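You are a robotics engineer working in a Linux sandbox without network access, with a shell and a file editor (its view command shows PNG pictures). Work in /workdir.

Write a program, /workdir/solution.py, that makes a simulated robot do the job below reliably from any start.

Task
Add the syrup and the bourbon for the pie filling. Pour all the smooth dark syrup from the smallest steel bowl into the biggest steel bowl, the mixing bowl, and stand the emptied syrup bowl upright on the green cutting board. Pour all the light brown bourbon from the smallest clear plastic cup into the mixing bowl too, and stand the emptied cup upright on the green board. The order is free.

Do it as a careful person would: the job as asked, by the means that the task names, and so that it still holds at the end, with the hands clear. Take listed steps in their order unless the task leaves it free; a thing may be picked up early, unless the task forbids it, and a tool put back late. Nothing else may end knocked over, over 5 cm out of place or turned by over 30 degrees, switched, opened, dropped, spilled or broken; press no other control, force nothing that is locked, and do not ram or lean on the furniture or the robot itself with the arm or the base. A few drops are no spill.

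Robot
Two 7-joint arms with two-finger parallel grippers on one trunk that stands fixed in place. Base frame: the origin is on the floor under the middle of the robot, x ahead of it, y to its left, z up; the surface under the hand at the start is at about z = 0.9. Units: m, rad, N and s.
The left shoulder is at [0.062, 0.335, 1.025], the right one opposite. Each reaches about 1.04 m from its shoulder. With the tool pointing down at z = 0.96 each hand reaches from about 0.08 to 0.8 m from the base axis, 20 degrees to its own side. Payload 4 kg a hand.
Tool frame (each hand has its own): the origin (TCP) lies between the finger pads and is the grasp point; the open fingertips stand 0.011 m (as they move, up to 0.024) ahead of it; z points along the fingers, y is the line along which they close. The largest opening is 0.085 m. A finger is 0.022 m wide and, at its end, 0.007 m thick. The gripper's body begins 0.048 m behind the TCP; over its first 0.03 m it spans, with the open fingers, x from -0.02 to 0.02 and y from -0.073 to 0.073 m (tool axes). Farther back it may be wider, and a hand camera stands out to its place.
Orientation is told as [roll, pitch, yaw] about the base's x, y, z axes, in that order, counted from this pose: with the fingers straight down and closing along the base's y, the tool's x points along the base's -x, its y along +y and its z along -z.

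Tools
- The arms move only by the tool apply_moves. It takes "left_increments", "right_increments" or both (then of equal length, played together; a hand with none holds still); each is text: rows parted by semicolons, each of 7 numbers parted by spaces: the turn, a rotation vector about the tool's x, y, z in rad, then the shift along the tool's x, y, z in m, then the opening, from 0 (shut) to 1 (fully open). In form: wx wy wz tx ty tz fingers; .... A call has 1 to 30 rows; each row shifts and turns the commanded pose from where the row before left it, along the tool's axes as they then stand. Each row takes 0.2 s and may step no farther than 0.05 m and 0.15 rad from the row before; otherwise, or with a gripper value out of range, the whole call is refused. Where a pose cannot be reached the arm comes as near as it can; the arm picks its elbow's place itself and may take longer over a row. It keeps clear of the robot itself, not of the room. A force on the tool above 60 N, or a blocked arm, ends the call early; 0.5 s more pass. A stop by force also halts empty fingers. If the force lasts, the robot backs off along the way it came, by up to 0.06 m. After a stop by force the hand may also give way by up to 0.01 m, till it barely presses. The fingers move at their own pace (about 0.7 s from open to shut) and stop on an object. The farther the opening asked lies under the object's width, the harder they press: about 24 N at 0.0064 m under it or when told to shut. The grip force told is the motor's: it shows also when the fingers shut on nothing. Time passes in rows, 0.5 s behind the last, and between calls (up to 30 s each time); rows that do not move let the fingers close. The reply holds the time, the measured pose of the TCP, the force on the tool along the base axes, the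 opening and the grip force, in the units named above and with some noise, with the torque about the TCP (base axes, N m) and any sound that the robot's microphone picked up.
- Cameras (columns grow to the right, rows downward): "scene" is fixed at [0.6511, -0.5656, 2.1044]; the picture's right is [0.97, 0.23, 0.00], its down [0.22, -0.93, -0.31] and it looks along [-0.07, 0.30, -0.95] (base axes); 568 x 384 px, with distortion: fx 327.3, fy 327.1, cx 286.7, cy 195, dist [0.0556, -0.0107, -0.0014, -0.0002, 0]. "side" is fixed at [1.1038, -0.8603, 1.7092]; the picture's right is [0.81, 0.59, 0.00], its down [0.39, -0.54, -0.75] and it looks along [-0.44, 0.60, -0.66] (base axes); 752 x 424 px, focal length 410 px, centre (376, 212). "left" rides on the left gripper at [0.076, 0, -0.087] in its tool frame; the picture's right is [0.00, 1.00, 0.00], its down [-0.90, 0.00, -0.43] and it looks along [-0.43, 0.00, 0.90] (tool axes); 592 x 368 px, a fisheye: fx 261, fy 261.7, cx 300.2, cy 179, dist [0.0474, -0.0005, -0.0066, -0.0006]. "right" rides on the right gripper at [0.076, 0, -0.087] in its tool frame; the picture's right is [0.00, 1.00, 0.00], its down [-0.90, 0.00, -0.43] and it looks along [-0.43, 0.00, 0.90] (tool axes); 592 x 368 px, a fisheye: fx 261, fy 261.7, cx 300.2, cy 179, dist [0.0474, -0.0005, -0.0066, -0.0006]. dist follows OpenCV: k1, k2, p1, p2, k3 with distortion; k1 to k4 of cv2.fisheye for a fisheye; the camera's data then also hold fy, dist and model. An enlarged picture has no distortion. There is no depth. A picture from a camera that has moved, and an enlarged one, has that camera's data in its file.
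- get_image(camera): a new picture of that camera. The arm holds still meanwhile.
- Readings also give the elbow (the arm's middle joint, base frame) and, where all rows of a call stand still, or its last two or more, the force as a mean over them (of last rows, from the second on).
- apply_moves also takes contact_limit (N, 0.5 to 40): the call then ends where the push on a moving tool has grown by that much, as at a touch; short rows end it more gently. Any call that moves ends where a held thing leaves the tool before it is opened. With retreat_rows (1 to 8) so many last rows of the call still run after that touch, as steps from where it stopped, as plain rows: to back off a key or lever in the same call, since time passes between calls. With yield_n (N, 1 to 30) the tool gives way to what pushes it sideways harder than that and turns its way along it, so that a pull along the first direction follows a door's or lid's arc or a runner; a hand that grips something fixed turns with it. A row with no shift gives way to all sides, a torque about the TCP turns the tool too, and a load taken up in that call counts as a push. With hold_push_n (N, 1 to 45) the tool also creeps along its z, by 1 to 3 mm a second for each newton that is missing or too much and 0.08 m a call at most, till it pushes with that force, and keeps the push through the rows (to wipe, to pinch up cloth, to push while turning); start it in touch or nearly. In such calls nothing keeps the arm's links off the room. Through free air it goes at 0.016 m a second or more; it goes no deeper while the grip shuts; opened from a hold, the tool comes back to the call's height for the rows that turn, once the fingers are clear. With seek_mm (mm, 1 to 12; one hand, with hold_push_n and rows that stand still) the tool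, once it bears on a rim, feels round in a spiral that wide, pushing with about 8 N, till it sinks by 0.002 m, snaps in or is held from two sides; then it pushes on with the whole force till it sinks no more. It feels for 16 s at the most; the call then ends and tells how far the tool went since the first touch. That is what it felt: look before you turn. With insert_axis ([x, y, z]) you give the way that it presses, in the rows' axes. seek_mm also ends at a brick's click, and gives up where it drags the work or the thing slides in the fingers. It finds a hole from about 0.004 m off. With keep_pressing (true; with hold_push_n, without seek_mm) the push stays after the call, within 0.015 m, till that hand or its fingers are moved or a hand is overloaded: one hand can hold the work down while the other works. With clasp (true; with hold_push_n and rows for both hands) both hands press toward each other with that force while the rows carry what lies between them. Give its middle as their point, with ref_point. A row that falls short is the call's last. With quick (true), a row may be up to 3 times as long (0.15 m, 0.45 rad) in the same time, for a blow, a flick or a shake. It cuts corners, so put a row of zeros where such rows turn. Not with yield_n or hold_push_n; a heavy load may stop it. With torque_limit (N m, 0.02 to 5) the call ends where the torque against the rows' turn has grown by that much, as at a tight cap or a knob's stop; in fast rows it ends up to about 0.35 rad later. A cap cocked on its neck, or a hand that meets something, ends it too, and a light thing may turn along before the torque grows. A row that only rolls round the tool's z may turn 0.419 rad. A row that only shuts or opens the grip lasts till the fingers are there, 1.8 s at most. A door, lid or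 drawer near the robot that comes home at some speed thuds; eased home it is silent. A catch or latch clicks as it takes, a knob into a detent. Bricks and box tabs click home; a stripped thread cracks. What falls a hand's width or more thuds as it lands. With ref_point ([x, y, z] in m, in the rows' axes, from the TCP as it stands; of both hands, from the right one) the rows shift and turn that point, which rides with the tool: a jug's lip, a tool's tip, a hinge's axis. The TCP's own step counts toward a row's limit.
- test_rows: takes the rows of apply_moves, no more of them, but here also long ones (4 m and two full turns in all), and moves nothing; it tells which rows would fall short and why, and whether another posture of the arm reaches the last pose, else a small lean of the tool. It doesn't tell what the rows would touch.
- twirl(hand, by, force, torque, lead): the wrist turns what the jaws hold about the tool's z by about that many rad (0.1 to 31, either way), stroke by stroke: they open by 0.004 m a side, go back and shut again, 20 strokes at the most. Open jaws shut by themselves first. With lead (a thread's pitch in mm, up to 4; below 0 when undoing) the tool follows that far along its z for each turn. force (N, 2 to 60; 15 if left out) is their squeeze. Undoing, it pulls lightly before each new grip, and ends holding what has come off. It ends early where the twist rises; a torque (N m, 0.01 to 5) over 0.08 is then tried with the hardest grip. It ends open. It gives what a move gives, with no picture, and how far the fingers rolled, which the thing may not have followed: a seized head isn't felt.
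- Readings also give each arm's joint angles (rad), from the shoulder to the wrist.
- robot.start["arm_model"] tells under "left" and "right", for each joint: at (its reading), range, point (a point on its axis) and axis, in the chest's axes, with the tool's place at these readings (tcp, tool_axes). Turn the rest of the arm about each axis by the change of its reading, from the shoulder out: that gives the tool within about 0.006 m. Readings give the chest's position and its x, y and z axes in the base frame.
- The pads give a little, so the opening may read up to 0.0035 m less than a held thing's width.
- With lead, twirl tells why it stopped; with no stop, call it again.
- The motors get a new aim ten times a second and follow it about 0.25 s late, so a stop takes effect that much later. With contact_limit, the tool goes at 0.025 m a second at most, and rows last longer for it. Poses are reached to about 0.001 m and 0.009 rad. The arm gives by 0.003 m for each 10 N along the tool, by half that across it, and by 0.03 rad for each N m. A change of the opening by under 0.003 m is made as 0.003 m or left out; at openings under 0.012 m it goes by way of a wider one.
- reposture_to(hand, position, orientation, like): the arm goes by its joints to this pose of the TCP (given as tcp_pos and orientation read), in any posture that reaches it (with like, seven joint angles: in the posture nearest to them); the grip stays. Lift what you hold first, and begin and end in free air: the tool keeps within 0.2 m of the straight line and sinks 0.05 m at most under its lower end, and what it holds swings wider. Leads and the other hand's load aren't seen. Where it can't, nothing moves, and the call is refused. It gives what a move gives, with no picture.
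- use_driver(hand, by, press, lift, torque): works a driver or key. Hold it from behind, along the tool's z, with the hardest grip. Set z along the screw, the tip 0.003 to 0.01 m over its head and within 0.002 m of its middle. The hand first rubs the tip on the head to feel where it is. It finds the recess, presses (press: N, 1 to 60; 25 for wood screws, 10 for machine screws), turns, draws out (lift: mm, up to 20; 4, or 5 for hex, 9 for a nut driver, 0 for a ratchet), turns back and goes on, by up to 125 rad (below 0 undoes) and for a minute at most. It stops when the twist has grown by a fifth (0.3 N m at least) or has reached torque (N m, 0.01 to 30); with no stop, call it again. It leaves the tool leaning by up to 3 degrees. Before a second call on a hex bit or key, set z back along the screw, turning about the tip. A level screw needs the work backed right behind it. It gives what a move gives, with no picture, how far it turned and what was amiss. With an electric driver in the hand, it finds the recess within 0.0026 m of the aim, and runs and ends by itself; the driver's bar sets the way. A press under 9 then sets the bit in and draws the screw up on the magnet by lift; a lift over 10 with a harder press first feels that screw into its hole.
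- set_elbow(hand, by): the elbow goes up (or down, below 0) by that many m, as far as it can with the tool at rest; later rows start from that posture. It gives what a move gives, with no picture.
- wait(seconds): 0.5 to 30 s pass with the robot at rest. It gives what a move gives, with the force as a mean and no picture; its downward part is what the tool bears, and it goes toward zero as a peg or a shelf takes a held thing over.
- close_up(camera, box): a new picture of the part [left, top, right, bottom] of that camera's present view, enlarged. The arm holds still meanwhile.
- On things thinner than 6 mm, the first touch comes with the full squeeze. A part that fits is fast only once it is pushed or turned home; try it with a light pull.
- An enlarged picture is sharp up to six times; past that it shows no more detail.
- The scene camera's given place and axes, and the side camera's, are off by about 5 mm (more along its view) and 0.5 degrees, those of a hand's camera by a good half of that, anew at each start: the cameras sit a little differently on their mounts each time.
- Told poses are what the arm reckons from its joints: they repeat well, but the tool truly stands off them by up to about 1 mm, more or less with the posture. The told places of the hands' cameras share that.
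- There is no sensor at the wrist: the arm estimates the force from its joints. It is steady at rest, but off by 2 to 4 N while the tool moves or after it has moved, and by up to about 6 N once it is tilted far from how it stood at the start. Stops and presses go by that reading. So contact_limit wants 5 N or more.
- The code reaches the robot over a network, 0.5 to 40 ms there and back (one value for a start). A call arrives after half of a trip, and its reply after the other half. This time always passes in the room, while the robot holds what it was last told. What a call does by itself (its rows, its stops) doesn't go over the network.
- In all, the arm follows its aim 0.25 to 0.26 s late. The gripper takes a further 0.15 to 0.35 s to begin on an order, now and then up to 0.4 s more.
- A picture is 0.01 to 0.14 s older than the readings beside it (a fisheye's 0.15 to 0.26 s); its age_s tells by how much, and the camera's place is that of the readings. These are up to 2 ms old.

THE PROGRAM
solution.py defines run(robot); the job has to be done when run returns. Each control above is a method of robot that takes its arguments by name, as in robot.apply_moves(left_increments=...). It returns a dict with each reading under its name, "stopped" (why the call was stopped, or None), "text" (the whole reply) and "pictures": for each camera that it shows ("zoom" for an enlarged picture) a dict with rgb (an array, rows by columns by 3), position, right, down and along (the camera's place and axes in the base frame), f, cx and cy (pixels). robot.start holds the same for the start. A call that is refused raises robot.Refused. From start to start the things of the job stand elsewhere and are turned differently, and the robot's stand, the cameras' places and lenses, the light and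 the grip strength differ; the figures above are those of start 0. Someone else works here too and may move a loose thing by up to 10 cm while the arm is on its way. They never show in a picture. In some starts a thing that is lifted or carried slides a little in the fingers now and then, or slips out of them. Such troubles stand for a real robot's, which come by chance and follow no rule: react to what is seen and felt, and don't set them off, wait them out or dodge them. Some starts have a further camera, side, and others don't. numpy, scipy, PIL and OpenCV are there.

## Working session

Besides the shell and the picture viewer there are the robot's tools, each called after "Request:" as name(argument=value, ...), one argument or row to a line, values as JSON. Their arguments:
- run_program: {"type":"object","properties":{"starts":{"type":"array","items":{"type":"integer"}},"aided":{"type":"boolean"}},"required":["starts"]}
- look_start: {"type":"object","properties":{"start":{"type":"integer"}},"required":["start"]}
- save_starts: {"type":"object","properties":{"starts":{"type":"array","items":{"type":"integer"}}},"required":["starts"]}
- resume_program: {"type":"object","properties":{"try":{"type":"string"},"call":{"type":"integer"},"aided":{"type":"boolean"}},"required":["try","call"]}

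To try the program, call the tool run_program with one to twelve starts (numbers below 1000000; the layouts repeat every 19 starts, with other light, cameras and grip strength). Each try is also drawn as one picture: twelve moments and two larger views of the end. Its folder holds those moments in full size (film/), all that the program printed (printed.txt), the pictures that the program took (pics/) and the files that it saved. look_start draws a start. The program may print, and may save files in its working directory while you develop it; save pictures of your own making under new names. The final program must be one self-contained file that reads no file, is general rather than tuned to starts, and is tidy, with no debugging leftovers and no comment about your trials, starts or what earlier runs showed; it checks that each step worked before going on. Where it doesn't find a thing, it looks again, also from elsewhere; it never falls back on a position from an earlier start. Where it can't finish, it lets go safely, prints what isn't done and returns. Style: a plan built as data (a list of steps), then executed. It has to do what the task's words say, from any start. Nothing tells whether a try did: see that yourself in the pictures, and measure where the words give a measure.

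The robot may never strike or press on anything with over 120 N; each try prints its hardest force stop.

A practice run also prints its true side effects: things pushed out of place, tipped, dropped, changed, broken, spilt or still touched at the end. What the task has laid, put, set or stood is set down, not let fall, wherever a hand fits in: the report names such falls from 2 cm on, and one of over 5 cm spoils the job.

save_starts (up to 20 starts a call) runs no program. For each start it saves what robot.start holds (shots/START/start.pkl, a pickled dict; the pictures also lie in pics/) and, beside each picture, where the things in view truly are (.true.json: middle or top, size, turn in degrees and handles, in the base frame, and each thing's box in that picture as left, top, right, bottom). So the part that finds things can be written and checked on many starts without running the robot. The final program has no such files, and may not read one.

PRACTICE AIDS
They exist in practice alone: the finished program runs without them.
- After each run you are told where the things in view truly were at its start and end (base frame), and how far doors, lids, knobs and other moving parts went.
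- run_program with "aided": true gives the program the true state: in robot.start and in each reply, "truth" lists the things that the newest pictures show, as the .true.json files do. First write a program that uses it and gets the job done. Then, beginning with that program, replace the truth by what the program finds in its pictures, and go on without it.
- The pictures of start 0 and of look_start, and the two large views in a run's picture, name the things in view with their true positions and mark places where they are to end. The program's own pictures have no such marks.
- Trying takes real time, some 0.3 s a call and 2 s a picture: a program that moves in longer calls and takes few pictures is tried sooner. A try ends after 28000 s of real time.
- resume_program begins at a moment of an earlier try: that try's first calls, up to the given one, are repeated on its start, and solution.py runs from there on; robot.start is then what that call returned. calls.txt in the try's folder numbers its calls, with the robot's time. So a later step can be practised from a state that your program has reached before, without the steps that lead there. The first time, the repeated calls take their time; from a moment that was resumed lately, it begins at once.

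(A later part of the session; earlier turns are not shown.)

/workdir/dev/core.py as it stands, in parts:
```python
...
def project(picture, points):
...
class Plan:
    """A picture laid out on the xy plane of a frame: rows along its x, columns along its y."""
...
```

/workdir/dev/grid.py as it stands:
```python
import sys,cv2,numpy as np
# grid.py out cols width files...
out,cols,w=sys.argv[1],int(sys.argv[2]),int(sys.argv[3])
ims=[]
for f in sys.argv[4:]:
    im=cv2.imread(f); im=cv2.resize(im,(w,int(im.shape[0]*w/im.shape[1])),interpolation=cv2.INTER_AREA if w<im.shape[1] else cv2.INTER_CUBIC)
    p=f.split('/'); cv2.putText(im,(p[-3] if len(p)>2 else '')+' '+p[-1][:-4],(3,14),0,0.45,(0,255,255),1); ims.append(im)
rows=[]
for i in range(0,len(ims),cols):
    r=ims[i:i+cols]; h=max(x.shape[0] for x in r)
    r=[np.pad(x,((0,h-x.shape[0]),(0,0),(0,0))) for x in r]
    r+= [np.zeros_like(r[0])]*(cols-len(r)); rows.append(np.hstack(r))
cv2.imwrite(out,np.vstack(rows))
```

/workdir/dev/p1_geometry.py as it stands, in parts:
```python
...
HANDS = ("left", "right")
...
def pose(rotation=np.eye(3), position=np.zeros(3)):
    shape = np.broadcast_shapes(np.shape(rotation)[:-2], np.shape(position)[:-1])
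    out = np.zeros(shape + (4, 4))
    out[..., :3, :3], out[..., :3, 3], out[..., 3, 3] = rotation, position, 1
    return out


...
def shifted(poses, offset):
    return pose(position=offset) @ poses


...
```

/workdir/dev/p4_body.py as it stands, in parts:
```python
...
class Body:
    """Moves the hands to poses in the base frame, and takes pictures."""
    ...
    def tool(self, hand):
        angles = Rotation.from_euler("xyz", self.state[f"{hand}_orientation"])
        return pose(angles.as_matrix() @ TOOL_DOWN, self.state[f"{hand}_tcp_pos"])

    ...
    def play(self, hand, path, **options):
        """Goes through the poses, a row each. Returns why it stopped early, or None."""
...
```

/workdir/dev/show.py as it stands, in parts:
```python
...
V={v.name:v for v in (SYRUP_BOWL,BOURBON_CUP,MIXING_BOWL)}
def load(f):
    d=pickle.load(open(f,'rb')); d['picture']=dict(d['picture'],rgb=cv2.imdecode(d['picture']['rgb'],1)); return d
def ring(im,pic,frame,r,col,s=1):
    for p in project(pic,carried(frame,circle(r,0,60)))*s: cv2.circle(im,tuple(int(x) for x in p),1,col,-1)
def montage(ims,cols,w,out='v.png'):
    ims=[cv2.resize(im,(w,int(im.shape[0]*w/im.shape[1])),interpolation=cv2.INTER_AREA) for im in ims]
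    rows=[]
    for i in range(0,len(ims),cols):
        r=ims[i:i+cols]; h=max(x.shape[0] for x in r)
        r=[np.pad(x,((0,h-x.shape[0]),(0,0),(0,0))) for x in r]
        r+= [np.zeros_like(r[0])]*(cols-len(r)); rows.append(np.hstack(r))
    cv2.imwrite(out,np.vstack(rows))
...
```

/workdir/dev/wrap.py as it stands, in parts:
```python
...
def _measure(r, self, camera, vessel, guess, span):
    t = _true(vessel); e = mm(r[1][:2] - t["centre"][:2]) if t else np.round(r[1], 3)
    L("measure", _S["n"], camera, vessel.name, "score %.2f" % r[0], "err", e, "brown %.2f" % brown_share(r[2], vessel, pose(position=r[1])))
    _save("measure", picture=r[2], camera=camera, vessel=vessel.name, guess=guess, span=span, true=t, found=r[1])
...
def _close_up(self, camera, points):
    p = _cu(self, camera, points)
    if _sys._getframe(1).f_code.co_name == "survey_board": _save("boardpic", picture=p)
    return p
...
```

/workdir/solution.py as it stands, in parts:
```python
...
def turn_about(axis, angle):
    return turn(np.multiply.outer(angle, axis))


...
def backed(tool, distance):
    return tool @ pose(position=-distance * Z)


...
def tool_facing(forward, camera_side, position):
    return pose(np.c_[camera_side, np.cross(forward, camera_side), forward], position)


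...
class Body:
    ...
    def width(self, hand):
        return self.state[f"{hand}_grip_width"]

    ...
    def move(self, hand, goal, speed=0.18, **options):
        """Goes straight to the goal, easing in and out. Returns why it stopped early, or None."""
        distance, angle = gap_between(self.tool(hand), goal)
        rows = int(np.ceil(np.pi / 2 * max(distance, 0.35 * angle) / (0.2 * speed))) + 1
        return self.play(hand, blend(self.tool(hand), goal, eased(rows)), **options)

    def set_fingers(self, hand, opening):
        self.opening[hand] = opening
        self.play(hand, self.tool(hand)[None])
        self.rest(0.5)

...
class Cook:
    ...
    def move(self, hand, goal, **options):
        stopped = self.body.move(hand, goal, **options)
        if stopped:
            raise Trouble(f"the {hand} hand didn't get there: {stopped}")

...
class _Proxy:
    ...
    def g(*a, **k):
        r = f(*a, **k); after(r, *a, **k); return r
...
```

View /workdir/runs/010_start15/film.png

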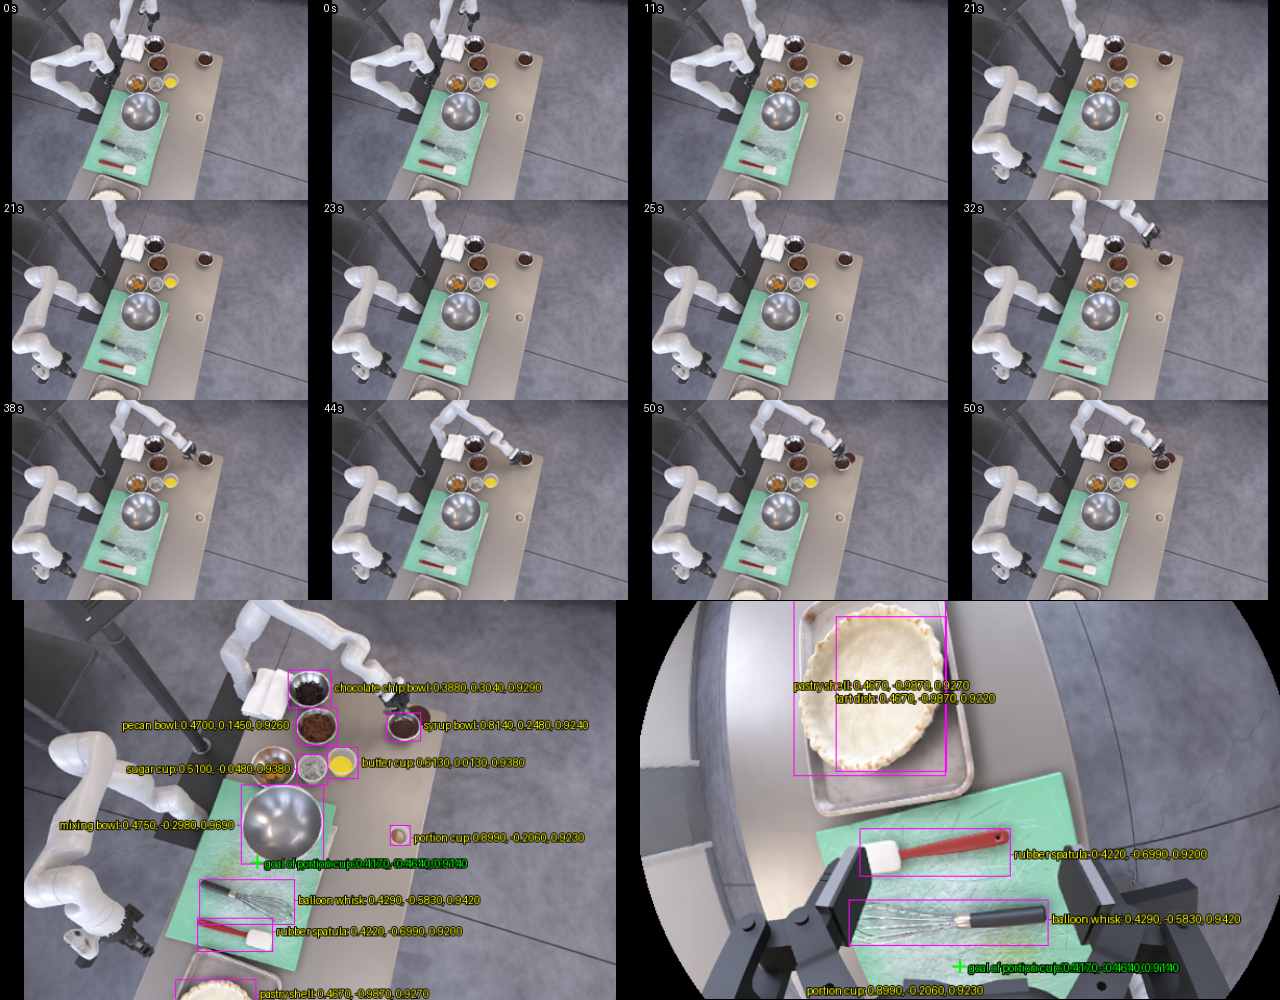

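```bash
cd /workdir; cat dev/p1_geometry.py dev/p2_vision.py dev/p3_planning.py dev/p4_body.py > /tmp/base.py; cat > /tmp/exp.py <<'E'
def run(robot):
    b=Body.__new__(Body); b.robot=robot; b.state=robot.start; b.opening={'left':0.0,'right':1.0}
    def rep(tag):
        s=b.state; t=[t for t in s.get('truth',[]) if t['name']=='syrup bowl']
        print(tag,s['t'],s['left_tcp_pos'],s['left_grip_width'],s['left_grip_force'],s['left_ft_force'],[(x['centre'],x['tilt']) for x in t],s['stopped'],s.get('heard'))
    rep('start')
    for i in range(16):
        r=b.play('left',shifted(b.tool('left'),0.006*Z)[None]); rep(i)
        if r: break
E
cat /tmp/base.py /tmp/exp.py > solution.py
```

```text
(no output)
```

Request:
resume_program(
  try="010_start15",
  call=27,
  aided=true,
)

```text
start 15: the program ran to its end; ended at 50 s after 4 calls; force stops 0; side effects: spilled 13 ml or g; something was spilt; picture: runs/011_start15/film.png
truly, at the start (base frame, m): syrup bowl middle [0.834, 0.293, 0.924], turned 102.0 degrees; mixing bowl middle [0.475, -0.298, 0.969], turned 90.0 degrees; green cutting board top [0.417, -0.464, 0.914], turned 90.0 degrees; portion cup middle [0.899, -0.206, 0.923], turned 147.0 degrees; chocolate chip bowl middle [0.388, 0.304, 0.929], turned 90.0 degrees; side towel middle [0.225, 0.251, 0.919], its own corners [[0.139, 0.133, 0.932], [0.177, 0.148, 0.925], [0.258, 0.146, 0.932], [0.252, 0.141, 0.927]], 15% lying open; pecan bowl middle [0.47, 0.145, 0.926], turned 90.0 degrees; egg bowl middle [0.358, -0.08, 0.929], turned 90.0 degrees; egg yolk middle [0.346, -0.1, 0.909]; egg yolk middle [0.382, -0.08, 0.909]; egg yolk middle [0.347, -0.059, 0.909]; sugar cup middle [0.51, -0.048, 0.938], turned 90.0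 degrees; butter cup middle [0.613, 0.013, 0.938], turned 90.0 degrees
truly, at the end (base frame, m): syrup bowl middle [0.831, 0.28, 0.924], turned 97.0 degrees; mixing bowl middle [0.475, -0.298, 0.969], turned 90.0 degrees; green cutting board top [0.417, -0.464, 0.914], turned 90.0 degrees; portion cup middle [0.899, -0.206, 0.923], turned 147.0 degrees; butter cup middle [0.613, 0.013, 0.938], turned 90.0 degrees; balloon whisk middle [0.429, -0.583, 0.942], turned -2.0 degrees; pecan bowl middle [0.47, 0.145, 0.926], turned 90.0 degrees; rubber spatula middle [0.422, -0.699, 0.92], turned 1.0 degrees; sugar cup middle [0.51, -0.048, 0.938], turned 90.0 degrees; chocolate chip bowl middle [0.388, 0.304, 0.929], turned 90.0 degrees; pastry shell middle [0.467, -0.987, 0.927], turned 90.0 degrees; tart dish middle [0.467, -0.987, 0.922], turned 90.0 degrees
start 47.4 [0.7941, 0.2377, 0.9793] 0.0053 38.7 [-0.9, -0.2, -5.7] [([0.831, 0.292, 0.953], 4)] None None
0 48.1 [0.7941, 0.2374, 0.9853] 0.0053 38.6 [-0.4, -0.6, -6.2] [([0.831, 0.291, 0.959], 4)] None None
1 48.8 [0.7939, 0.2379, 0.9914] 0.0053 39.1 [-1.2, -0.2, -5.3] [([0.831, 0.292, 0.965], 4)] None None
2 49.5 [0.7943, 0.2374, 0.9979] 0.0112 3.5 [-2.6, -0.8, -3.8] [([0.829, 0.274, 0.936], 30)] None None
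3 50.4 [0.7946, 0.2376, 1.004] 0.0 32.6 [-1.7, -0.8, -1.2] [([0.831, 0.28, 0.924], 0)] stopped in row 1 (left hand): the held thing left the tool; the commanded pose is now the measured one None
```

```bash
cd /workdir/dev; cat > t_fill.py <<'E'
from show import *
import glob
for f in sorted(glob.glob('../runs/0[01][067]_start*/log.txt'),key=lambda f:int(f.split('start')[1].split('/')[0])):
    out=[]
    for name in ('syrup bowl','bourbon cup'):
        ds=[load(g) for g in sorted(glob.glob(f[:-7]+'d_*_measure.pkl'))]
        ds=[d for d in ds if d['vessel']==name and d['camera'] in HANDS][:2]
        if not ds: continue
        v=V[name]; res=[]
        for d in ds[1:]:
            best=(0,)
            for dep in np.arange(0.004,0.04,0.001):
                fr=pose(position=d['found']-dep*Z)
                pl=Plan(d['picture'],fr,v.rim,0.0007)
                r=np.linalg.norm(pl.points-fr[:3,3],axis=-1)
                R,G,B=np.moveaxis(pl.rgb,-1,0); br=(R>1.2*G+2)&(R>1.2*B+2)
                off=pl.points-fr[:3,3]; ang=np.arctan2(off[...,1],off[...,0])
                ex,ey=pl.edges; al=ex*np.cos(2*ang)+ey*np.sin(2*ang)
                for rad in np.arange(0.55,0.98,0.01)*v.rim:
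                    s=br[(r<rad)&(r>rad-0.003)].mean()-br[(r>rad)&(r<rad+0.003)].mean()
                    if s>best[0]: best=(s,dep,rad)
            res.append('%.2f depth %.0f r %.0f'%(best[0],best[1]*1e3,best[2]*1e3))
        out.append(name[:5]+' '+' | '.join(res))
    print(f.split('/')[2],out)
E
python3 t_fill.py; tail -3 ../runs/010_start14/calls.txt; python3 grid.py v.png 2 750 ../runs/010_start14/film/11*.png ../runs/010_start14/pics/$(ls ../runs/010_start14/pics | grep png | tail -1)
```

```text
006_start0 ['syrup 0.34 depth 23 r 55', 'bourb 0.92 depth 37 r 28']
007_start1 ['syrup 0.47 depth 25 r 50', 'bourb 0.93 depth 28 r 26']
010_start2 ['syrup 0.28 depth 23 r 52', 'bourb 0.71 depth 35 r 28']
010_start3 ['syrup 0.36 depth 22 r 53', 'bourb 0.45 depth 4 r 22']
007_start4 ['syrup 0.33 depth 25 r 53', 'bourb 0.86 depth 36 r 28']
010_start5 ['syrup 0.46 depth 21 r 50', 'bourb 0.95 depth 27 r 26']
010_start6 ['syrup 0.43 depth 20 r 50', 'bourb 0.86 depth 31 r 26']
007_start7 ['syrup 0.49 depth 24 r 47']
010_start8 ['syrup 0.46 depth 21 r 49', 'bourb 0.88 depth 29 r 26']
010_start9 ['syrup 0.46 depth 25 r 51', 'bourb 0.74 depth 32 r 26']
010_start10 ['syrup 0.35 depth 24 r 52', 'bourb 0.61 depth 31 r 26']
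007_start11 ['syrup 0.50 depth 21 r 50', 'bourb 0.86 depth 36 r 27']
007_start12 ['syrup 0.45 depth 24 r 50', 'bourb 0.58 depth 34 r 26']
010_start13 ['syrup 0.44 depth 21 r 49']
010_start14 ['syrup 0.47 depth 27 r 55']
010_start15 ['syrup 0.41 depth 21 r 50']
007_start16 ['syrup 0.61 depth 21 r 48']
010_start17 ['syrup 0.44 depth 20 r 50', 'bourb 0.61 depth 31 r 27']
010_start18 ['syrup 0.40 depth 18 r 52', 'bourb 0.62 depth 39 r 28']
25 44.2 s wait
26 44.2 s close_up
27 46.3 s apply_moves
```

View /workdir/dev/v.png

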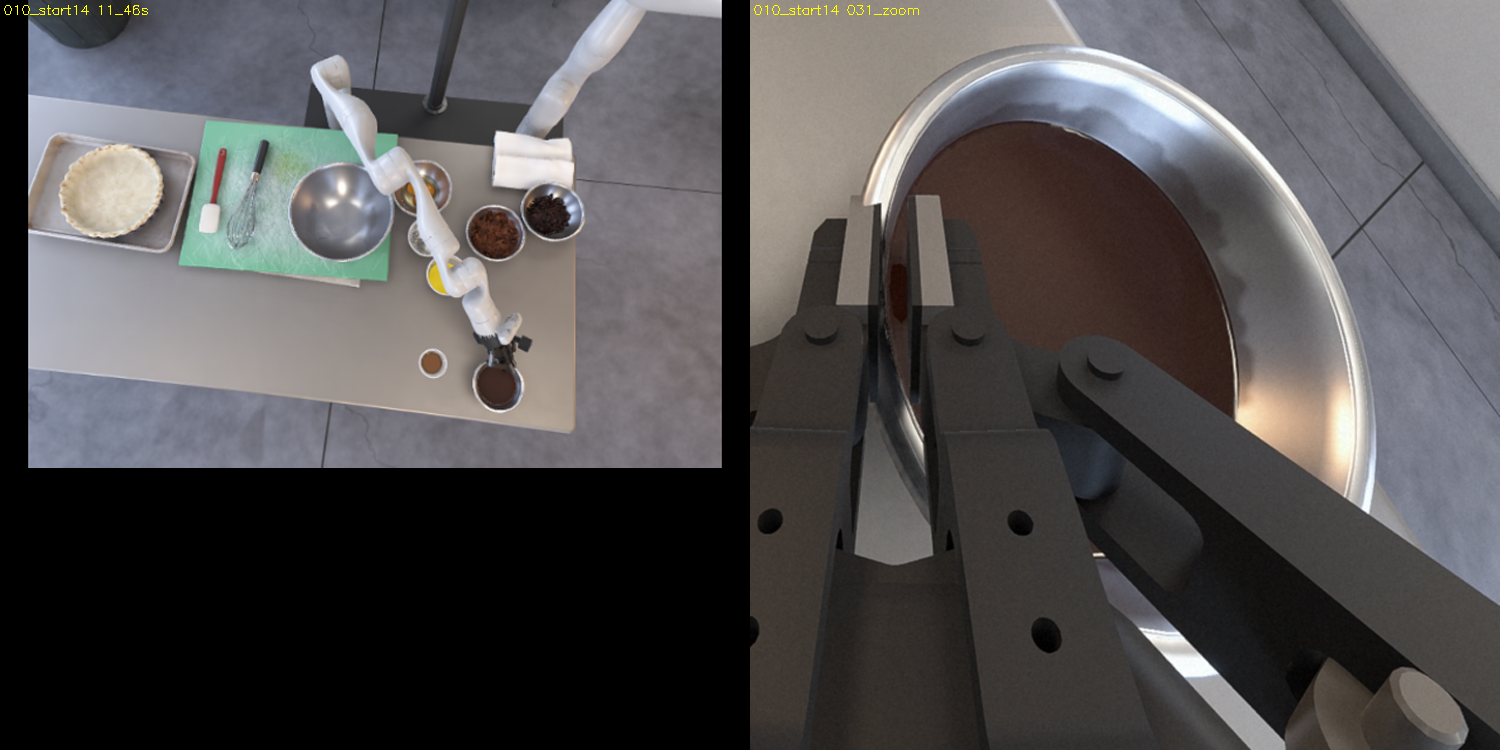

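```bash
cd /workdir; cat > /tmp/exp.py <<'E'
def run(robot):
    print(robot.start['text'][:1500])
E
cp /tmp/exp.py solution.py
```

```text
(no output)
```

Request:
resume_program(
  try="010_start14",
  call=27,
  aided=true,
)

```text
start 14: the program ran to its end; ended at 46 s after 0 calls; force stops 0; side effects: syrup bowl is still touched; picture: runs/012_start14/film.png
truly, at the start (base frame, m): syrup bowl middle [0.881, 0.215, 0.924], turned 115.0 degrees; mixing bowl middle [0.475, -0.248, 0.969], turned 90.0 degrees; green cutting board top [0.417, -0.414, 0.914], turned 90.0 degrees; portion cup middle [0.853, 0.047, 0.923], turned 22.0 degrees; chocolate chip bowl middle [0.388, 0.354, 0.929], turned 90.0 degrees; side towel middle [0.225, 0.301, 0.919], its own corners [[0.139, 0.183, 0.932], [0.177, 0.198, 0.925], [0.258, 0.196, 0.932], [0.252, 0.191, 0.927]], 15% lying open; pecan bowl middle [0.47, 0.195, 0.926], turned 90.0 degrees; egg bowl middle [0.358, -0.03, 0.929], turned 90.0 degrees; egg yolk middle [0.346, -0.05, 0.909]; egg yolk middle [0.382, -0.03, 0.909]; egg yolk middle [0.347, -0.009, 0.909]; sugar cup middle [0.51, 0.002, 0.938], turned 90.0 degrees; butter cup middle [0.613, 0.063, 0.938], turned 90.0 degrees
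truly, at the end (base frame, m): syrup bowl middle [0.886, 0.22, 0.931], turned 124.0 degrees; mixing bowl middle [0.475, -0.248, 0.969], turned 90.0 degrees; green cutting board top [0.417, -0.414, 0.914], turned 90.0 degrees; portion cup middle [0.853, 0.047, 0.923], turned 22.0 degrees; butter cup middle [0.613, 0.063, 0.938], turned 90.0 degrees; pecan bowl middle [0.47, 0.195, 0.926], turned 90.0 degrees; sugar cup middle [0.51, 0.002, 0.938], turned 90.0 degrees
t: 46.3
left_tcp_pos: [0.2571, 0.749, 1.2188]
left_orientation: [0.295, 0.333, -1.253]
left_ft_force: [1.5, 0.5, -1.3]
left_moment: [-0.17, 0.09, 0.01]
left_grip_width: 0.0851
left_grip_force: 0.1
left_joint angles: [-1.121, 0.051, 0.012, 1.349, 0.002, 1.302, -0.707]
left_elbow: [0.064, 0.351, 1.445]
right_tcp_pos: [0.8306, 0.2464, 0.9561]
right_orientation: [0.557, 0.807, -1.702]
right_ft_force: [0.6, 0.1, -3.7]
right_moment: [-0.19, 0.07, -0.3]
right_grip_width: 0.0059
right_grip_force: 29.4
right_joint angles: [0.569, 1.262, -0.258, 0.377, 0.148, 0.574, 0.588]
right_elbow: [0.4, -0.1189, 1.154]
right joints allow a turn about the tool's z of: [3.84, -2.618]
chest position: [0.0002, -0.0001, 1.0248]
chest axes: [[1.0, 0.0, -0.0001], [0.0, 1.0, 0.0], [0.0001, 0.0, 1.0]]
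```

```bash
cd /workdir; cat > /tmp/exp_t.py <<'E'
def rim_pinch2(slant, flare, radius, depth):
    flare, fingertip = np.radians(flare), 0.024
    side, slant = np.sign(slant), np.radians(abs(slant))
    down_wall, along_rim = np.array([np.sin(flare), 0, -np.cos(flare)]), side * Y
    forward = np.cos(slant) * down_wall + np.sin(slant) * along_rim
    camera_side = np.cos(slant) * along_rim - np.sin(slant) * down_wall
    position = -radius * X + forward * (depth / np.cos(slant) - fingertip)
    return tool_facing(forward, camera_side, position)
def run(robot):
    b=Body.__new__(Body); b.robot=robot; b.state=robot.start; b.opening={'left':0.35,'right':1.0}
    def tr(): return [t for t in b.state.get('truth',[]) if t['name']=='syrup bowl']
    def rep(tag):
        s=b.state
        print(tag,s['t'],s['left_tcp_pos'][2],s['left_grip_width'],s['left_grip_force'],s['left_ft_force'][2],[(x['centre'],x['tilt']) for x in tr()],(s['stopped'] or '')[:50],s.get('heard') or '')
    mid=np.array([*tr()[0]['centre'][:2],0.948]); g=rim_pinch2(SLANT,FLARE,RADIUS,DEPTH)
    f=b.tool('left')[:3,2]; yaw=np.arctan2(f[1],f[0])-np.arctan2(g[1,2],g[0,2])
    grasp=pose(turn_about(Z,yaw),mid)@g
    b.move('left',backed(grasp,0.06)); b.move('left',grasp,speed=0.06); rep('at')
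    b.set_fingers('left',0); rep('shut')
    b.close_up if 0 else robot.get_image(camera='left')
    b.move('left',shifted(b.tool('left'),0.02*Z),speed=0.05); rep('up')
    for i in range(12):
        r=b.play('left',shifted(b.tool('left'),0.007*Z)[None]); rep(i)
        if r: break
E
mk(){ (cat /tmp/base.py; echo "SLANT,FLARE,RADIUS,DEPTH=$1"; cat /tmp/exp_t.py) > /workdir/solution.py; }; declare -f mk > /tmp/mk.sh; mk "-40,25,0.0615,0.026"
```

```text
(no output)
```

Request:
resume_program(
  try="010_start15",
  call=20,
  aided=true,
)

```text
start 15: the program ran to its end; ended at 54 s after 18 calls; force stops 0; side effects: syrup bowl is still touched; picture: runs/013_start15/film.png
truly, at the start (base frame, m): syrup bowl middle [0.834, 0.293, 0.924], turned 102.0 degrees; mixing bowl middle [0.475, -0.298, 0.969], turned 90.0 degrees; green cutting board top [0.417, -0.464, 0.914], turned 90.0 degrees; portion cup middle [0.899, -0.206, 0.923], turned 147.0 degrees; chocolate chip bowl middle [0.388, 0.304, 0.929], turned 90.0 degrees; side towel middle [0.225, 0.251, 0.919], its own corners [[0.139, 0.133, 0.932], [0.177, 0.148, 0.925], [0.258, 0.146, 0.932], [0.252, 0.141, 0.927]], 15% lying open; pecan bowl middle [0.47, 0.145, 0.926], turned 90.0 degrees; egg bowl middle [0.358, -0.08, 0.929], turned 90.0 degrees; egg yolk middle [0.346, -0.1, 0.909]; egg yolk middle [0.382, -0.08, 0.909]; egg yolk middle [0.347, -0.059, 0.909]; sugar cup middle [0.51, -0.048, 0.938], turned 90.0 degrees; butter cup middle [0.613, 0.013, 0.938], turned 90.0 degrees
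truly, at the end (base frame, m): syrup bowl middle [0.85, 0.286, 1.032], turned 84.0 degrees; mixing bowl middle [0.475, -0.298, 0.969], turned 90.0 degrees; green cutting board top [0.417, -0.464, 0.914], turned 90.0 degrees; portion cup middle [0.899, -0.206, 0.923], turned 147.0 degrees; butter cup middle [0.613, 0.013, 0.938], turned 90.0 degrees; balloon whisk middle [0.429, -0.583, 0.942], turned -2.0 degrees; rubber spatula middle [0.422, -0.699, 0.92], turned 1.0 degrees; pecan bowl middle [0.47, 0.145, 0.926], turned 90.0 degrees; sugar cup middle [0.51, -0.048, 0.938], turned 90.0 degrees; pastry shell middle [0.467, -0.987, 0.927], turned 90.0 degrees; tart dish middle [0.467, -0.987, 0.922], turned 90.0 degrees; chocolate chip bowl middle [0.388, 0.304, 0.929], turned 90.0 degrees
at 40.3 0.941 0.0295 0.0 -4.1 [([0.834, 0.293, 0.924], 0)]  
shut 43.6 0.9414 0.0065 41.1 -4.3 [([0.843, 0.288, 0.93], 6)]  
up 45.8 0.9612 0.0065 40.8 -6.2 [([0.843, 0.288, 0.95], 6)]  
0 46.5 0.9687 0.0065 40.8 -6.6 [([0.843, 0.288, 0.957], 6)]  
1 47.2 0.9748 0.0065 40.7 -4.7 [([0.843, 0.288, 0.964], 6)]  
2 48.0 0.9817 0.0065 40.8 -4.9 [([0.843, 0.288, 0.971], 6)]  
3 48.6 0.9882 0.0115 8.9 -4.8 [([0.841, 0.285, 0.956], 15)]  
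4 49.4 0.9962 0.006 39.6 -5.6 [([0.85, 0.286, 0.983], 9)]  
5 50.0 1.0029 0.0056 40.1 -4.4 [([0.85, 0.286, 0.989], 9)]  
6 50.8 1.0106 0.0056 39.8 -5.2 [([0.85, 0.286, 0.997], 9)]  
7 51.5 1.0168 0.0056 39.9 -5.0 [([0.85, 0.286, 1.003], 9)]  
8 52.1 1.0238 0.0056 40.3 -4.5 [([0.85, 0.286, 1.01], 9)]  
9 52.9 1.0311 0.0056 39.8 -4.6 [([0.849, 0.285, 1.018], 9)]  
10 53.6 1.0386 0.0056 40.2 -6.2 [([0.85, 0.285, 1.025], 9)]  
11 54.3 1.045 0.0056 40.0 -7.0 [([0.85, 0.286, 1.032], 9)]
```

```bash
cd /workdir; sed -i 's/for i in range(12):/for i in range(7):/' /tmp/exp_t.py; . /tmp/mk.sh; mk "-40,22,0.0615,0.016"
```

```text
(no output)
```

Request:
resume_program(
  try="010_start15",
  call=20,
  aided=true,
)

```text
start 15: the program ran to its end; ended at 51 s after 13 calls; force stops 0; side effects: syrup bowl is still touched; picture: runs/014_start15/film.png
truly, at the start (base frame, m): syrup bowl middle [0.834, 0.293, 0.924], turned 102.0 degrees; mixing bowl middle [0.475, -0.298, 0.969], turned 90.0 degrees; green cutting board top [0.417, -0.464, 0.914], turned 90.0 degrees; portion cup middle [0.899, -0.206, 0.923], turned 147.0 degrees; chocolate chip bowl middle [0.388, 0.304, 0.929], turned 90.0 degrees; side towel middle [0.225, 0.251, 0.919], its own corners [[0.139, 0.133, 0.932], [0.177, 0.148, 0.925], [0.258, 0.146, 0.932], [0.252, 0.141, 0.927]], 15% lying open; pecan bowl middle [0.47, 0.145, 0.926], turned 90.0 degrees; egg bowl middle [0.358, -0.08, 0.929], turned 90.0 degrees; egg yolk middle [0.346, -0.1, 0.909]; egg yolk middle [0.382, -0.08, 0.909]; egg yolk middle [0.347, -0.059, 0.909]; sugar cup middle [0.51, -0.048, 0.938], turned 90.0 degrees; butter cup middle [0.613, 0.013, 0.938], turned 90.0 degrees
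truly, at the end (base frame, m): syrup bowl middle [0.838, 0.291, 0.996], turned 97.0 degrees; mixing bowl middle [0.475, -0.298, 0.969], turned 90.0 degrees; green cutting board top [0.417, -0.464, 0.914], turned 90.0 degrees; portion cup middle [0.899, -0.206, 0.923], turned 147.0 degrees; butter cup middle [0.613, 0.013, 0.938], turned 90.0 degrees; balloon whisk middle [0.429, -0.583, 0.942], turned -2.0 degrees; rubber spatula middle [0.422, -0.699, 0.92], turned 1.0 degrees; pecan bowl middle [0.47, 0.145, 0.926], turned 90.0 degrees; sugar cup middle [0.51, -0.048, 0.938], turned 90.0 degrees; chocolate chip bowl middle [0.388, 0.304, 0.929], turned 90.0 degrees; pastry shell middle [0.467, -0.987, 0.927], turned 90.0 degrees; tart dish middle [0.467, -0.987, 0.922], turned 90.0 degrees
at 40.3 0.9512 0.0295 0.0 -3.5 [([0.834, 0.293, 0.924], 0)]  
shut 43.6 0.9513 0.0048 38.4 -3.5 [([0.839, 0.291, 0.927], 3)]  
up 45.2 0.972 0.0048 38.9 -5.5 [([0.838, 0.292, 0.949], 4)]  
0 46.6 0.9784 0.0048 38.7 -5.2 [([0.839, 0.291, 0.955], 4)]  
1 47.3 0.9848 0.0048 38.4 -5.1 [([0.838, 0.291, 0.961], 4)]  
2 48.0 0.9919 0.0048 38.3 -4.5 [([0.838, 0.291, 0.968], 4)]  
3 48.7 0.999 0.0048 37.9 -4.1 [([0.839, 0.291, 0.975], 3)]  
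4 49.6 1.0057 0.0048 38.7 -5.1 [([0.838, 0.291, 0.982], 3)]  
5 50.3 1.013 0.0048 38.2 -4.9 [([0.838, 0.291, 0.989], 4)]  
6 51.0 1.02 0.0048 38.0 -4.5 [([0.838, 0.291, 0.996], 3)]
```

```bash
. /tmp/mk.sh; mk "-40,22,0.0615,0.020"
```

```text
(no output)
```

Request:
resume_program(
  try="010_start15",
  call=20,
  aided=true,
)

```text
start 15: the program ran to its end; ended at 51 s after 13 calls; force stops 0; side effects: syrup bowl is still touched; picture: runs/015_start15/film.png
truly, at the start (base frame, m): syrup bowl middle [0.834, 0.293, 0.924], turned 102.0 degrees; mixing bowl middle [0.475, -0.298, 0.969], turned 90.0 degrees; green cutting board top [0.417, -0.464, 0.914], turned 90.0 degrees; portion cup middle [0.899, -0.206, 0.923], turned 147.0 degrees; chocolate chip bowl middle [0.388, 0.304, 0.929], turned 90.0 degrees; side towel middle [0.225, 0.251, 0.919], its own corners [[0.139, 0.133, 0.932], [0.177, 0.148, 0.925], [0.258, 0.146, 0.932], [0.252, 0.141, 0.927]], 15% lying open; pecan bowl middle [0.47, 0.145, 0.926], turned 90.0 degrees; egg bowl middle [0.358, -0.08, 0.929], turned 90.0 degrees; egg yolk middle [0.346, -0.1, 0.909]; egg yolk middle [0.382, -0.08, 0.909]; egg yolk middle [0.347, -0.059, 0.909]; sugar cup middle [0.51, -0.048, 0.938], turned 90.0 degrees; butter cup middle [0.613, 0.013, 0.938], turned 90.0 degrees
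truly, at the end (base frame, m): syrup bowl middle [0.839, 0.29, 0.996], turned 96.0 degrees; mixing bowl middle [0.475, -0.298, 0.969], turned 90.0 degrees; green cutting board top [0.417, -0.464, 0.914], turned 90.0 degrees; portion cup middle [0.899, -0.206, 0.923], turned 147.0 degrees; butter cup middle [0.613, 0.013, 0.938], turned 90.0 degrees; balloon whisk middle [0.429, -0.583, 0.942], turned -2.0 degrees; rubber spatula middle [0.422, -0.699, 0.92], turned 1.0 degrees; pecan bowl middle [0.47, 0.145, 0.926], turned 90.0 degrees; sugar cup middle [0.51, -0.048, 0.938], turned 90.0 degrees; pastry shell middle [0.467, -0.987, 0.927], turned 90.0 degrees; chocolate chip bowl middle [0.388, 0.304, 0.929], turned 90.0 degrees; tart dish middle [0.467, -0.987, 0.922], turned 90.0 degrees
at 40.3 0.9468 0.0295 0.0 -3.2 [([0.834, 0.293, 0.924], 0)]  
shut 43.6 0.9471 0.0056 39.3 -3.3 [([0.84, 0.289, 0.927], 3)]  
up 45.3 0.9678 0.0056 39.7 -6.1 [([0.84, 0.289, 0.948], 3)]  
0 46.7 0.974 0.0056 39.7 -5.0 [([0.839, 0.289, 0.954], 3)]  
1 47.5 0.981 0.0056 39.6 -5.7 [([0.839, 0.289, 0.962], 3)]  
2 48.1 0.9881 0.0056 39.5 -4.5 [([0.839, 0.29, 0.969], 3)]  
3 48.9 0.9943 0.0056 39.5 -4.5 [([0.839, 0.29, 0.975], 3)]  
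4 49.5 1.0014 0.0056 40.2 -5.3 [([0.839, 0.29, 0.982], 3)]  
5 50.2 1.0093 0.0056 39.7 -4.7 [([0.84, 0.29, 0.99], 3)]  
6 51.0 1.0154 0.0056 39.2 -4.8 [([0.839, 0.29, 0.996], 3)]
```

```bash
cd /workdir; python3 - <<'E'
s=open('/tmp/exp_t.py').read()
s=s[:s.index('def run(robot)')]+'''
def run(robot):
    b=Body.__new__(Body); b.robot=robot; b.state=robot.start; b.opening={'left':0.35,'right':1.0}
    def tr(): return [t for t in b.state.get('truth',[]) if t['name']=='syrup bowl'][0]
    def rep():
        t=tr(); rel=np.array(t['centre'])-b.tool('left')[:3,3]
        return 'w%.1f tilt%d dz%.0f'%(b.width('left')*1e3,t['tilt'],rel[2]*1e3)
    f=b.tool('left')[:3,2]
    for P in TESTS:
        mid=np.array([*tr()['centre'][:2],0.948]); g=rim_pinch2(P[0],P[1],0.0615,P[2])
        yaw=np.arctan2(f[1],f[0])-np.arctan2(g[1,2],g[0,2])
        grasp=pose(turn_about(Z,yaw),mid)@g
        b.move('left',backed(grasp,0.06)); b.move('left',grasp,speed=0.08)
        b.set_fingers('left',0); o=[rep()]
        b.move('left',shifted(grasp,0.045*Z),speed=0.08); o.append(rep())
        b.opening['left']=0.0125/0.085; b.play('left',b.tool('left')[None]); o.append(rep())
        b.opening['left']=0; b.play('left',b.tool('left')[None]); o.append(rep())
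        if b.width('left')>0.002: b.move('left',shifted(grasp,-0.002*Z),speed=0.03,contact_limit=5)
        b.set_fingers('left',0.35); b.move('left',backed(b.tool('left'),0.07))
        print(P,' | '.join(o),'end tilt',tr()['tilt'])
        if tr()['tilt']>5: break
'''
open('/tmp/exp_u.py','w').write(s)
E
(cat /tmp/base.py; echo "TESTS=[(-40,22,.022),(-40,22,.019),(-40,28,.019),(-40,16,.019),(-28,22,.020),(-52,22,.016),(-40,22,.016),(-40,28,.016),(-28,22,.017),(-52,22,.014),(-40,22,.014),(-40,22,.012)]"; cat /tmp/exp_u.py) > solution.py
```

```text
(no output)
```

Request:
resume_program(
  try="010_start8",
  call=20,
  aided=true,
)

```text
start 8: the program ran to its end; ended at 218 s after 121 calls; force stops 0; side effects: spilled 9 ml or g; something was spilt; picture: runs/016_start8/film.png
truly, at the start (base frame, m): syrup bowl middle [0.808, 0.216, 0.924], turned -104.0 degrees; mixing bowl middle [0.525, -0.298, 0.969], turned 90.0 degrees; green cutting board top [0.467, -0.464, 0.914], turned 90.0 degrees; portion cup middle [0.783, -0.082, 0.923], turned -60.0 degrees; chocolate chip bowl middle [0.438, 0.304, 0.929], turned 90.0 degrees; side towel middle [0.275, 0.251, 0.919], its own corners [[0.189, 0.133, 0.932], [0.227, 0.148, 0.925], [0.308, 0.146, 0.932], [0.302, 0.141, 0.927]], 15% lying open; pecan bowl middle [0.52, 0.145, 0.926], turned 90.0 degrees; egg bowl middle [0.408, -0.08, 0.929], turned 90.0 degrees; egg yolk middle [0.396, -0.1, 0.909]; egg yolk middle [0.397, -0.059, 0.909]; egg yolk middle [0.432, -0.08, 0.909]
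truly, at the end (base frame, m): syrup bowl middle [0.787, 0.116, 0.924], turned -147.0 degrees; mixing bowl middle [0.525, -0.298, 0.969], turned 90.0 degrees; green cutting board top [0.467, -0.464, 0.914], turned 90.0 degrees; portion cup middle [0.783, -0.082, 0.923], turned -60.0 degrees; butter cup middle [0.662, -0.01, 0.938], turned 82.0 degrees; pecan bowl middle [0.52, 0.145, 0.926], turned 90.0 degrees; sugar cup middle [0.56, -0.048, 0.938], turned 90.0 degrees; egg yolk middle [0.432, -0.08, 0.909]; chocolate chip bowl middle [0.438, 0.304, 0.929], turned 90.0 degrees; egg bowl middle [0.408, -0.08, 0.929], turned 90.0 degrees; balloon whisk middle [0.479, -0.583, 0.942], turned -2.0 degrees; egg yolk middle [0.397, -0.059, 0.909]; rubber spatula middle [0.472, -0.699, 0.92], turned 1.0 degrees; egg yolk middle [0.396, -0.1, 0.909]
(-40, 22, 0.022) w6.4 tilt3 dz-18 | w6.4 tilt3 dz-17 | w12.8 tilt0 dz-65 | w0.0 tilt0 dz-65 end tilt 0
(-40, 22, 0.019) w6.0 tilt3 dz-20 | w6.0 tilt3 dz-20 | w12.8 tilt0 dz-70 | w0.0 tilt0 dz-68 end tilt 0
(-40, 28, 0.019) w6.0 tilt8 dz-15 | w6.0 tilt9 dz-14 | w12.8 tilt0 dz-69 | w0.0 tilt0 dz-68 end tilt 0
(-40, 16, 0.019) w6.4 tilt0 dz-24 | w6.0 tilt3 dz-27 | w12.8 tilt0 dz-68 | w0.0 tilt0 dz-68 end tilt 0
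(-28, 22, 0.02) w4.8 tilt3 dz-22 | w4.8 tilt3 dz-22 | w12.8 tilt0 dz-70 | w0.0 tilt0 dz-70 end tilt 0
(-52, 22, 0.016) w6.4 tilt3 dz-20 | w6.4 tilt3 dz-20 | w13.2 tilt27 dz-56 | w3.2 tilt2 dz-33 end tilt 0
(-40, 22, 0.016) w5.6 tilt3 dz-23 | w5.6 tilt3 dz-23 | w12.8 tilt0 dz-72 | w0.0 tilt0 dz-72 end tilt 0
(-40, 28, 0.016) w5.6 tilt9 dz-17 | w5.6 tilt9 dz-17 | w12.8 tilt0 dz-71 | w0.0 tilt0 dz-71 end tilt 0
(-28, 22, 0.017) w5.6 tilt3 dz-25 | w5.6 tilt4 dz-24 | w12.8 tilt0 dz-73 | w0.0 tilt0 dz-73 end tilt 0
(-52, 22, 0.014) w6.0 tilt3 dz-23 | w6.0 tilt4 dz-22 | w12.8 tilt0 dz-70 | w0.0 tilt0 dz-70 end tilt 0
(-40, 22, 0.014) w5.6 tilt3 dz-25 | w5.6 tilt3 dz-24 | w12.8 tilt0 dz-73 | w0.0 tilt0 dz-73 end tilt 0
(-40, 22, 0.012) w5.6 tilt3 dz-26 | w5.6 tilt3 dz-26 | w12.8 tilt0 dz-75 | w0.0 tilt0 dz-75 end tilt 0
```

```bash
cd /workdir; python3 - <<'E'
s=open('/tmp/exp_u.py').read()
s=s.replace("""        b.opening['left']=0.0125/0.085; b.play('left',b.tool('left')[None]); o.append(rep())
""","""        b.state=robot.apply_moves(left_increments=';'.join('0 0 0 0 0 %f %f'%(0.0002*(-1)**i,w) for i,w in enumerate([.1425]*3+[0]*4))); o.append(rep())
""")
s=s.replace("        if b.width('left')>0.002: b.move('left',shifted(grasp,-0.002*Z),speed=0.03,contact_limit=5)","""        if b.width('left')>0.002: b.move('left',shifted(grasp,-0.002*Z),speed=0.03,contact_limit=5)""")
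open('/tmp/exp_v.py','w').write(s)
E
(cat /tmp/base.py; echo "TESTS=[(-60,22,.015),(-52,22,.016),(-66,22,.014),(-40,22,.016),(-60,22,.012),(-52,22,.013),(-40,22,.012),(-60,26,.014),(-52,26,.014),(-40,22,.020),(-60,22,.018)]"; cat /tmp/exp_v.py) > solution.py
```

```text
(no output)
```

Request:
resume_program(
  try="010_start6",
  call=20,
  aided=true,
)

```text
start 6: the program ran to its end; ended at 209 s after 111 calls; force stops 0; side effects: butter cup tipped; spilled 113 ml or g; butter cup was pushed out of place; something was spilt; picture: runs/017_start6/film.png
truly, at the start (base frame, m): syrup bowl middle [0.816, 0.346, 0.924], turned -89.0 degrees; mixing bowl middle [0.525, -0.198, 0.969], turned 90.0 degrees; green cutting board top [0.467, -0.364, 0.914], turned 90.0 degrees; portion cup middle [0.926, 0.146, 0.923], turned 155.0 degrees; egg bowl middle [0.408, 0.02, 0.929], turned 90.0 degrees; egg yolk middle [0.396, 0.0, 0.909]; egg yolk middle [0.432, 0.02, 0.909]; egg yolk middle [0.397, 0.041, 0.909]; chocolate chip bowl middle [0.438, 0.404, 0.929], turned 90.0 degrees; side towel middle [0.275, 0.351, 0.919], its own corners [[0.189, 0.233, 0.932], [0.227, 0.248, 0.925], [0.308, 0.246, 0.932], [0.302, 0.241, 0.927]], 15% lying open; sugar cup middle [0.56, 0.052, 0.938], turned 90.0 degrees; cutting board middle [0.467, -0.364, 0.908], turned 92.0 degrees
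truly, at the end (base frame, m): syrup bowl middle [0.817, 0.148, 0.924], turned -152.0 degrees; mixing bowl middle [0.525, -0.198, 0.969], turned 90.0 degrees; green cutting board top [0.467, -0.364, 0.914], turned 90.0 degrees; portion cup middle [0.926, 0.146, 0.923], turned 155.0 degrees; butter cup middle [0.703, 0.006, 0.949], turned 140.0 degrees; sugar cup middle [0.56, 0.052, 0.938], turned 90.0 degrees; pecan bowl middle [0.52, 0.245, 0.926], turned 90.0 degrees; egg yolk middle [0.432, 0.02, 0.909]; egg bowl middle [0.408, 0.02, 0.929], turned 90.0 degrees; egg yolk middle [0.397, 0.041, 0.909]; egg yolk middle [0.396, 0.0, 0.909]; rubber spatula middle [0.472, -0.599, 0.92], turned 1.0 degrees; balloon whisk middle [0.479, -0.483, 0.942], turned -2.0 degrees; pastry shell middle [0.517, -0.887, 0.927], turned 90.0 degrees; tart dish middle [0.517, -0.887, 0.922], turned 90.0 degrees; chocolate chip bowl middle [0.438, 0.404, 0.929], turned 90.0 degrees
(-60, 22, 0.015) w7.1 tilt3 dz-20 | w7.1 tilt3 dz-21 | w0.0 tilt0 dz-66 | w0.0 tilt0 dz-66 end tilt 0
(-52, 22, 0.016) w6.5 tilt4 dz-20 | w6.5 tilt4 dz-21 | w0.0 tilt0 dz-68 | w0.0 tilt0 dz-68 end tilt 0
(-66, 22, 0.014) w8.2 tilt3 dz-21 | w7.5 tilt1 dz-24 | w0.0 tilt0 dz-62 | w0.0 tilt0 dz-62 end tilt 0
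(-40, 22, 0.016) w6.1 tilt3 dz-23 | w6.1 tilt3 dz-24 | w0.0 tilt0 dz-71 | w0.0 tilt0 dz-71 end tilt 0
(-60, 22, 0.012) w6.8 tilt4 dz-22 | w6.8 tilt4 dz-22 | w0.0 tilt0 dz-68 | w0.0 tilt0 dz-68 end tilt 0
(-52, 22, 0.013) w6.1 tilt3 dz-24 | w6.1 tilt3 dz-24 | w0.0 tilt0 dz-71 | w0.0 tilt0 dz-71 end tilt 0
(-40, 22, 0.012) w5.1 tilt2 dz-28 | w5.1 tilt2 dz-27 | w0.0 tilt0 dz-74 | w0.0 tilt0 dz-74 end tilt 0
(-60, 26, 0.014) w9.9 tilt9 dz-9 | w8.2 tilt8 dz-12 | w8.2 tilt19 dz-50 | w8.2 tilt19 dz-50 end tilt 0
(-52, 26, 0.014) w6.5 tilt7 dz-18 | w6.5 tilt7 dz-18 | w0.0 tilt0 dz-71 | w0.0 tilt0 dz-71 end tilt 0
(-40, 22, 0.02) w6.1 tilt2 dz-20 | w6.1 tilt3 dz-19 | w0.0 tilt0 dz-68 | w0.0 tilt0 dz-68 end tilt 0
(-60, 22, 0.018) w9.5 tilt3 dz-16 | w9.5 tilt3 dz-16 | w0.0 tilt0 dz-64 | w0.0 tilt0 dz-64 end tilt 0
```

```bash
cd /workdir; python3 - <<'E'
import re,glob,numpy as np
for f in sorted(glob.glob('runs/0[01][067]*/log.txt')):
    for l in open(f):
        m=re.search(r'TRUTH moved (.*?) (\[.*?\]) -> (\[.*?\])',l)
        if m and (np.linalg.norm(np.subtract(eval(m[2]),eval(m[3])))>0.012 or m[1] not in('syrup bowl','portion cup')): print(f,l.strip())
E
cd dev; cat > t_board2.py <<'E'
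from show import *
import glob
ims=[]
for r in sys.argv[1:]:
    f=sorted(glob.glob(r+'/d_*_boardpic.pkl'))[-1]; d=load(f); b=pickle.load(open(f.replace('boardpic','board'),'rb'))
    pic=d['picture']; im=pic['rgb'][...,::-1].copy()
    for pts,c in ((b['slim'],(0,0,255)),(b['bulky'],(255,0,0))):
        if len(pts):
            p=project(pic,pts).astype(int); ok=(p>=0).all(1)&(p<im.shape[1::-1]).all(1); im[p[ok,1],p[ok,0]]=c
    cv2.polylines(im,[project(pic,b['corners']).astype(int)],True,(0,255,255),1)
    for m,rad in b['others']: ring(im,pic,pose(position=[*m,0.96]),rad,(255,0,255))
    cv2.putText(im,r.split('start')[1],(5,25),0,0.8,(0,255,255),2); ims.append(im)
montage(ims,4,400)
E
python3 t_board2.py ../runs/010_start{2,3,5,6,8,9,10,17,18} ../runs/007_start{1,4,12}
```

```text
(no output)
```

View /workdir/dev/v.png

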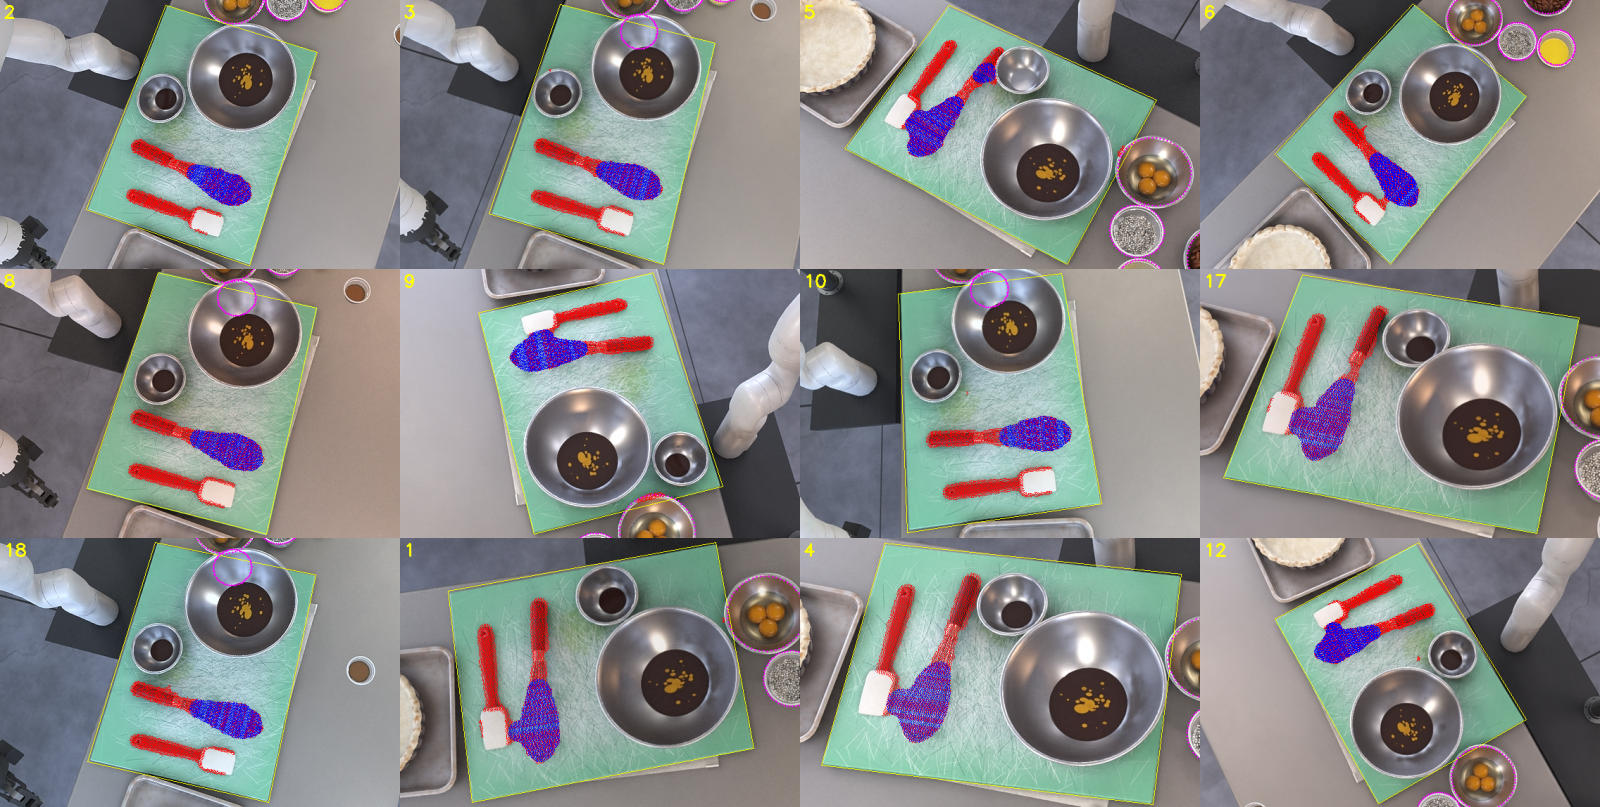

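```bash
cd /workdir/dev; fs=""; for s in 5 6 9; do d=../runs/010_start$s; n=$(grep -E "held .* syrup|measure .* (left|right) syrup" $d/log.txt | tail -4 | awk '{printf "%03d_%s ", $3, $2}'); for k in $n; do fs="$fs $d/d_$k.pkl"; done; done; python3 show.py 4 400 $fs
```

```text
(no output)
```

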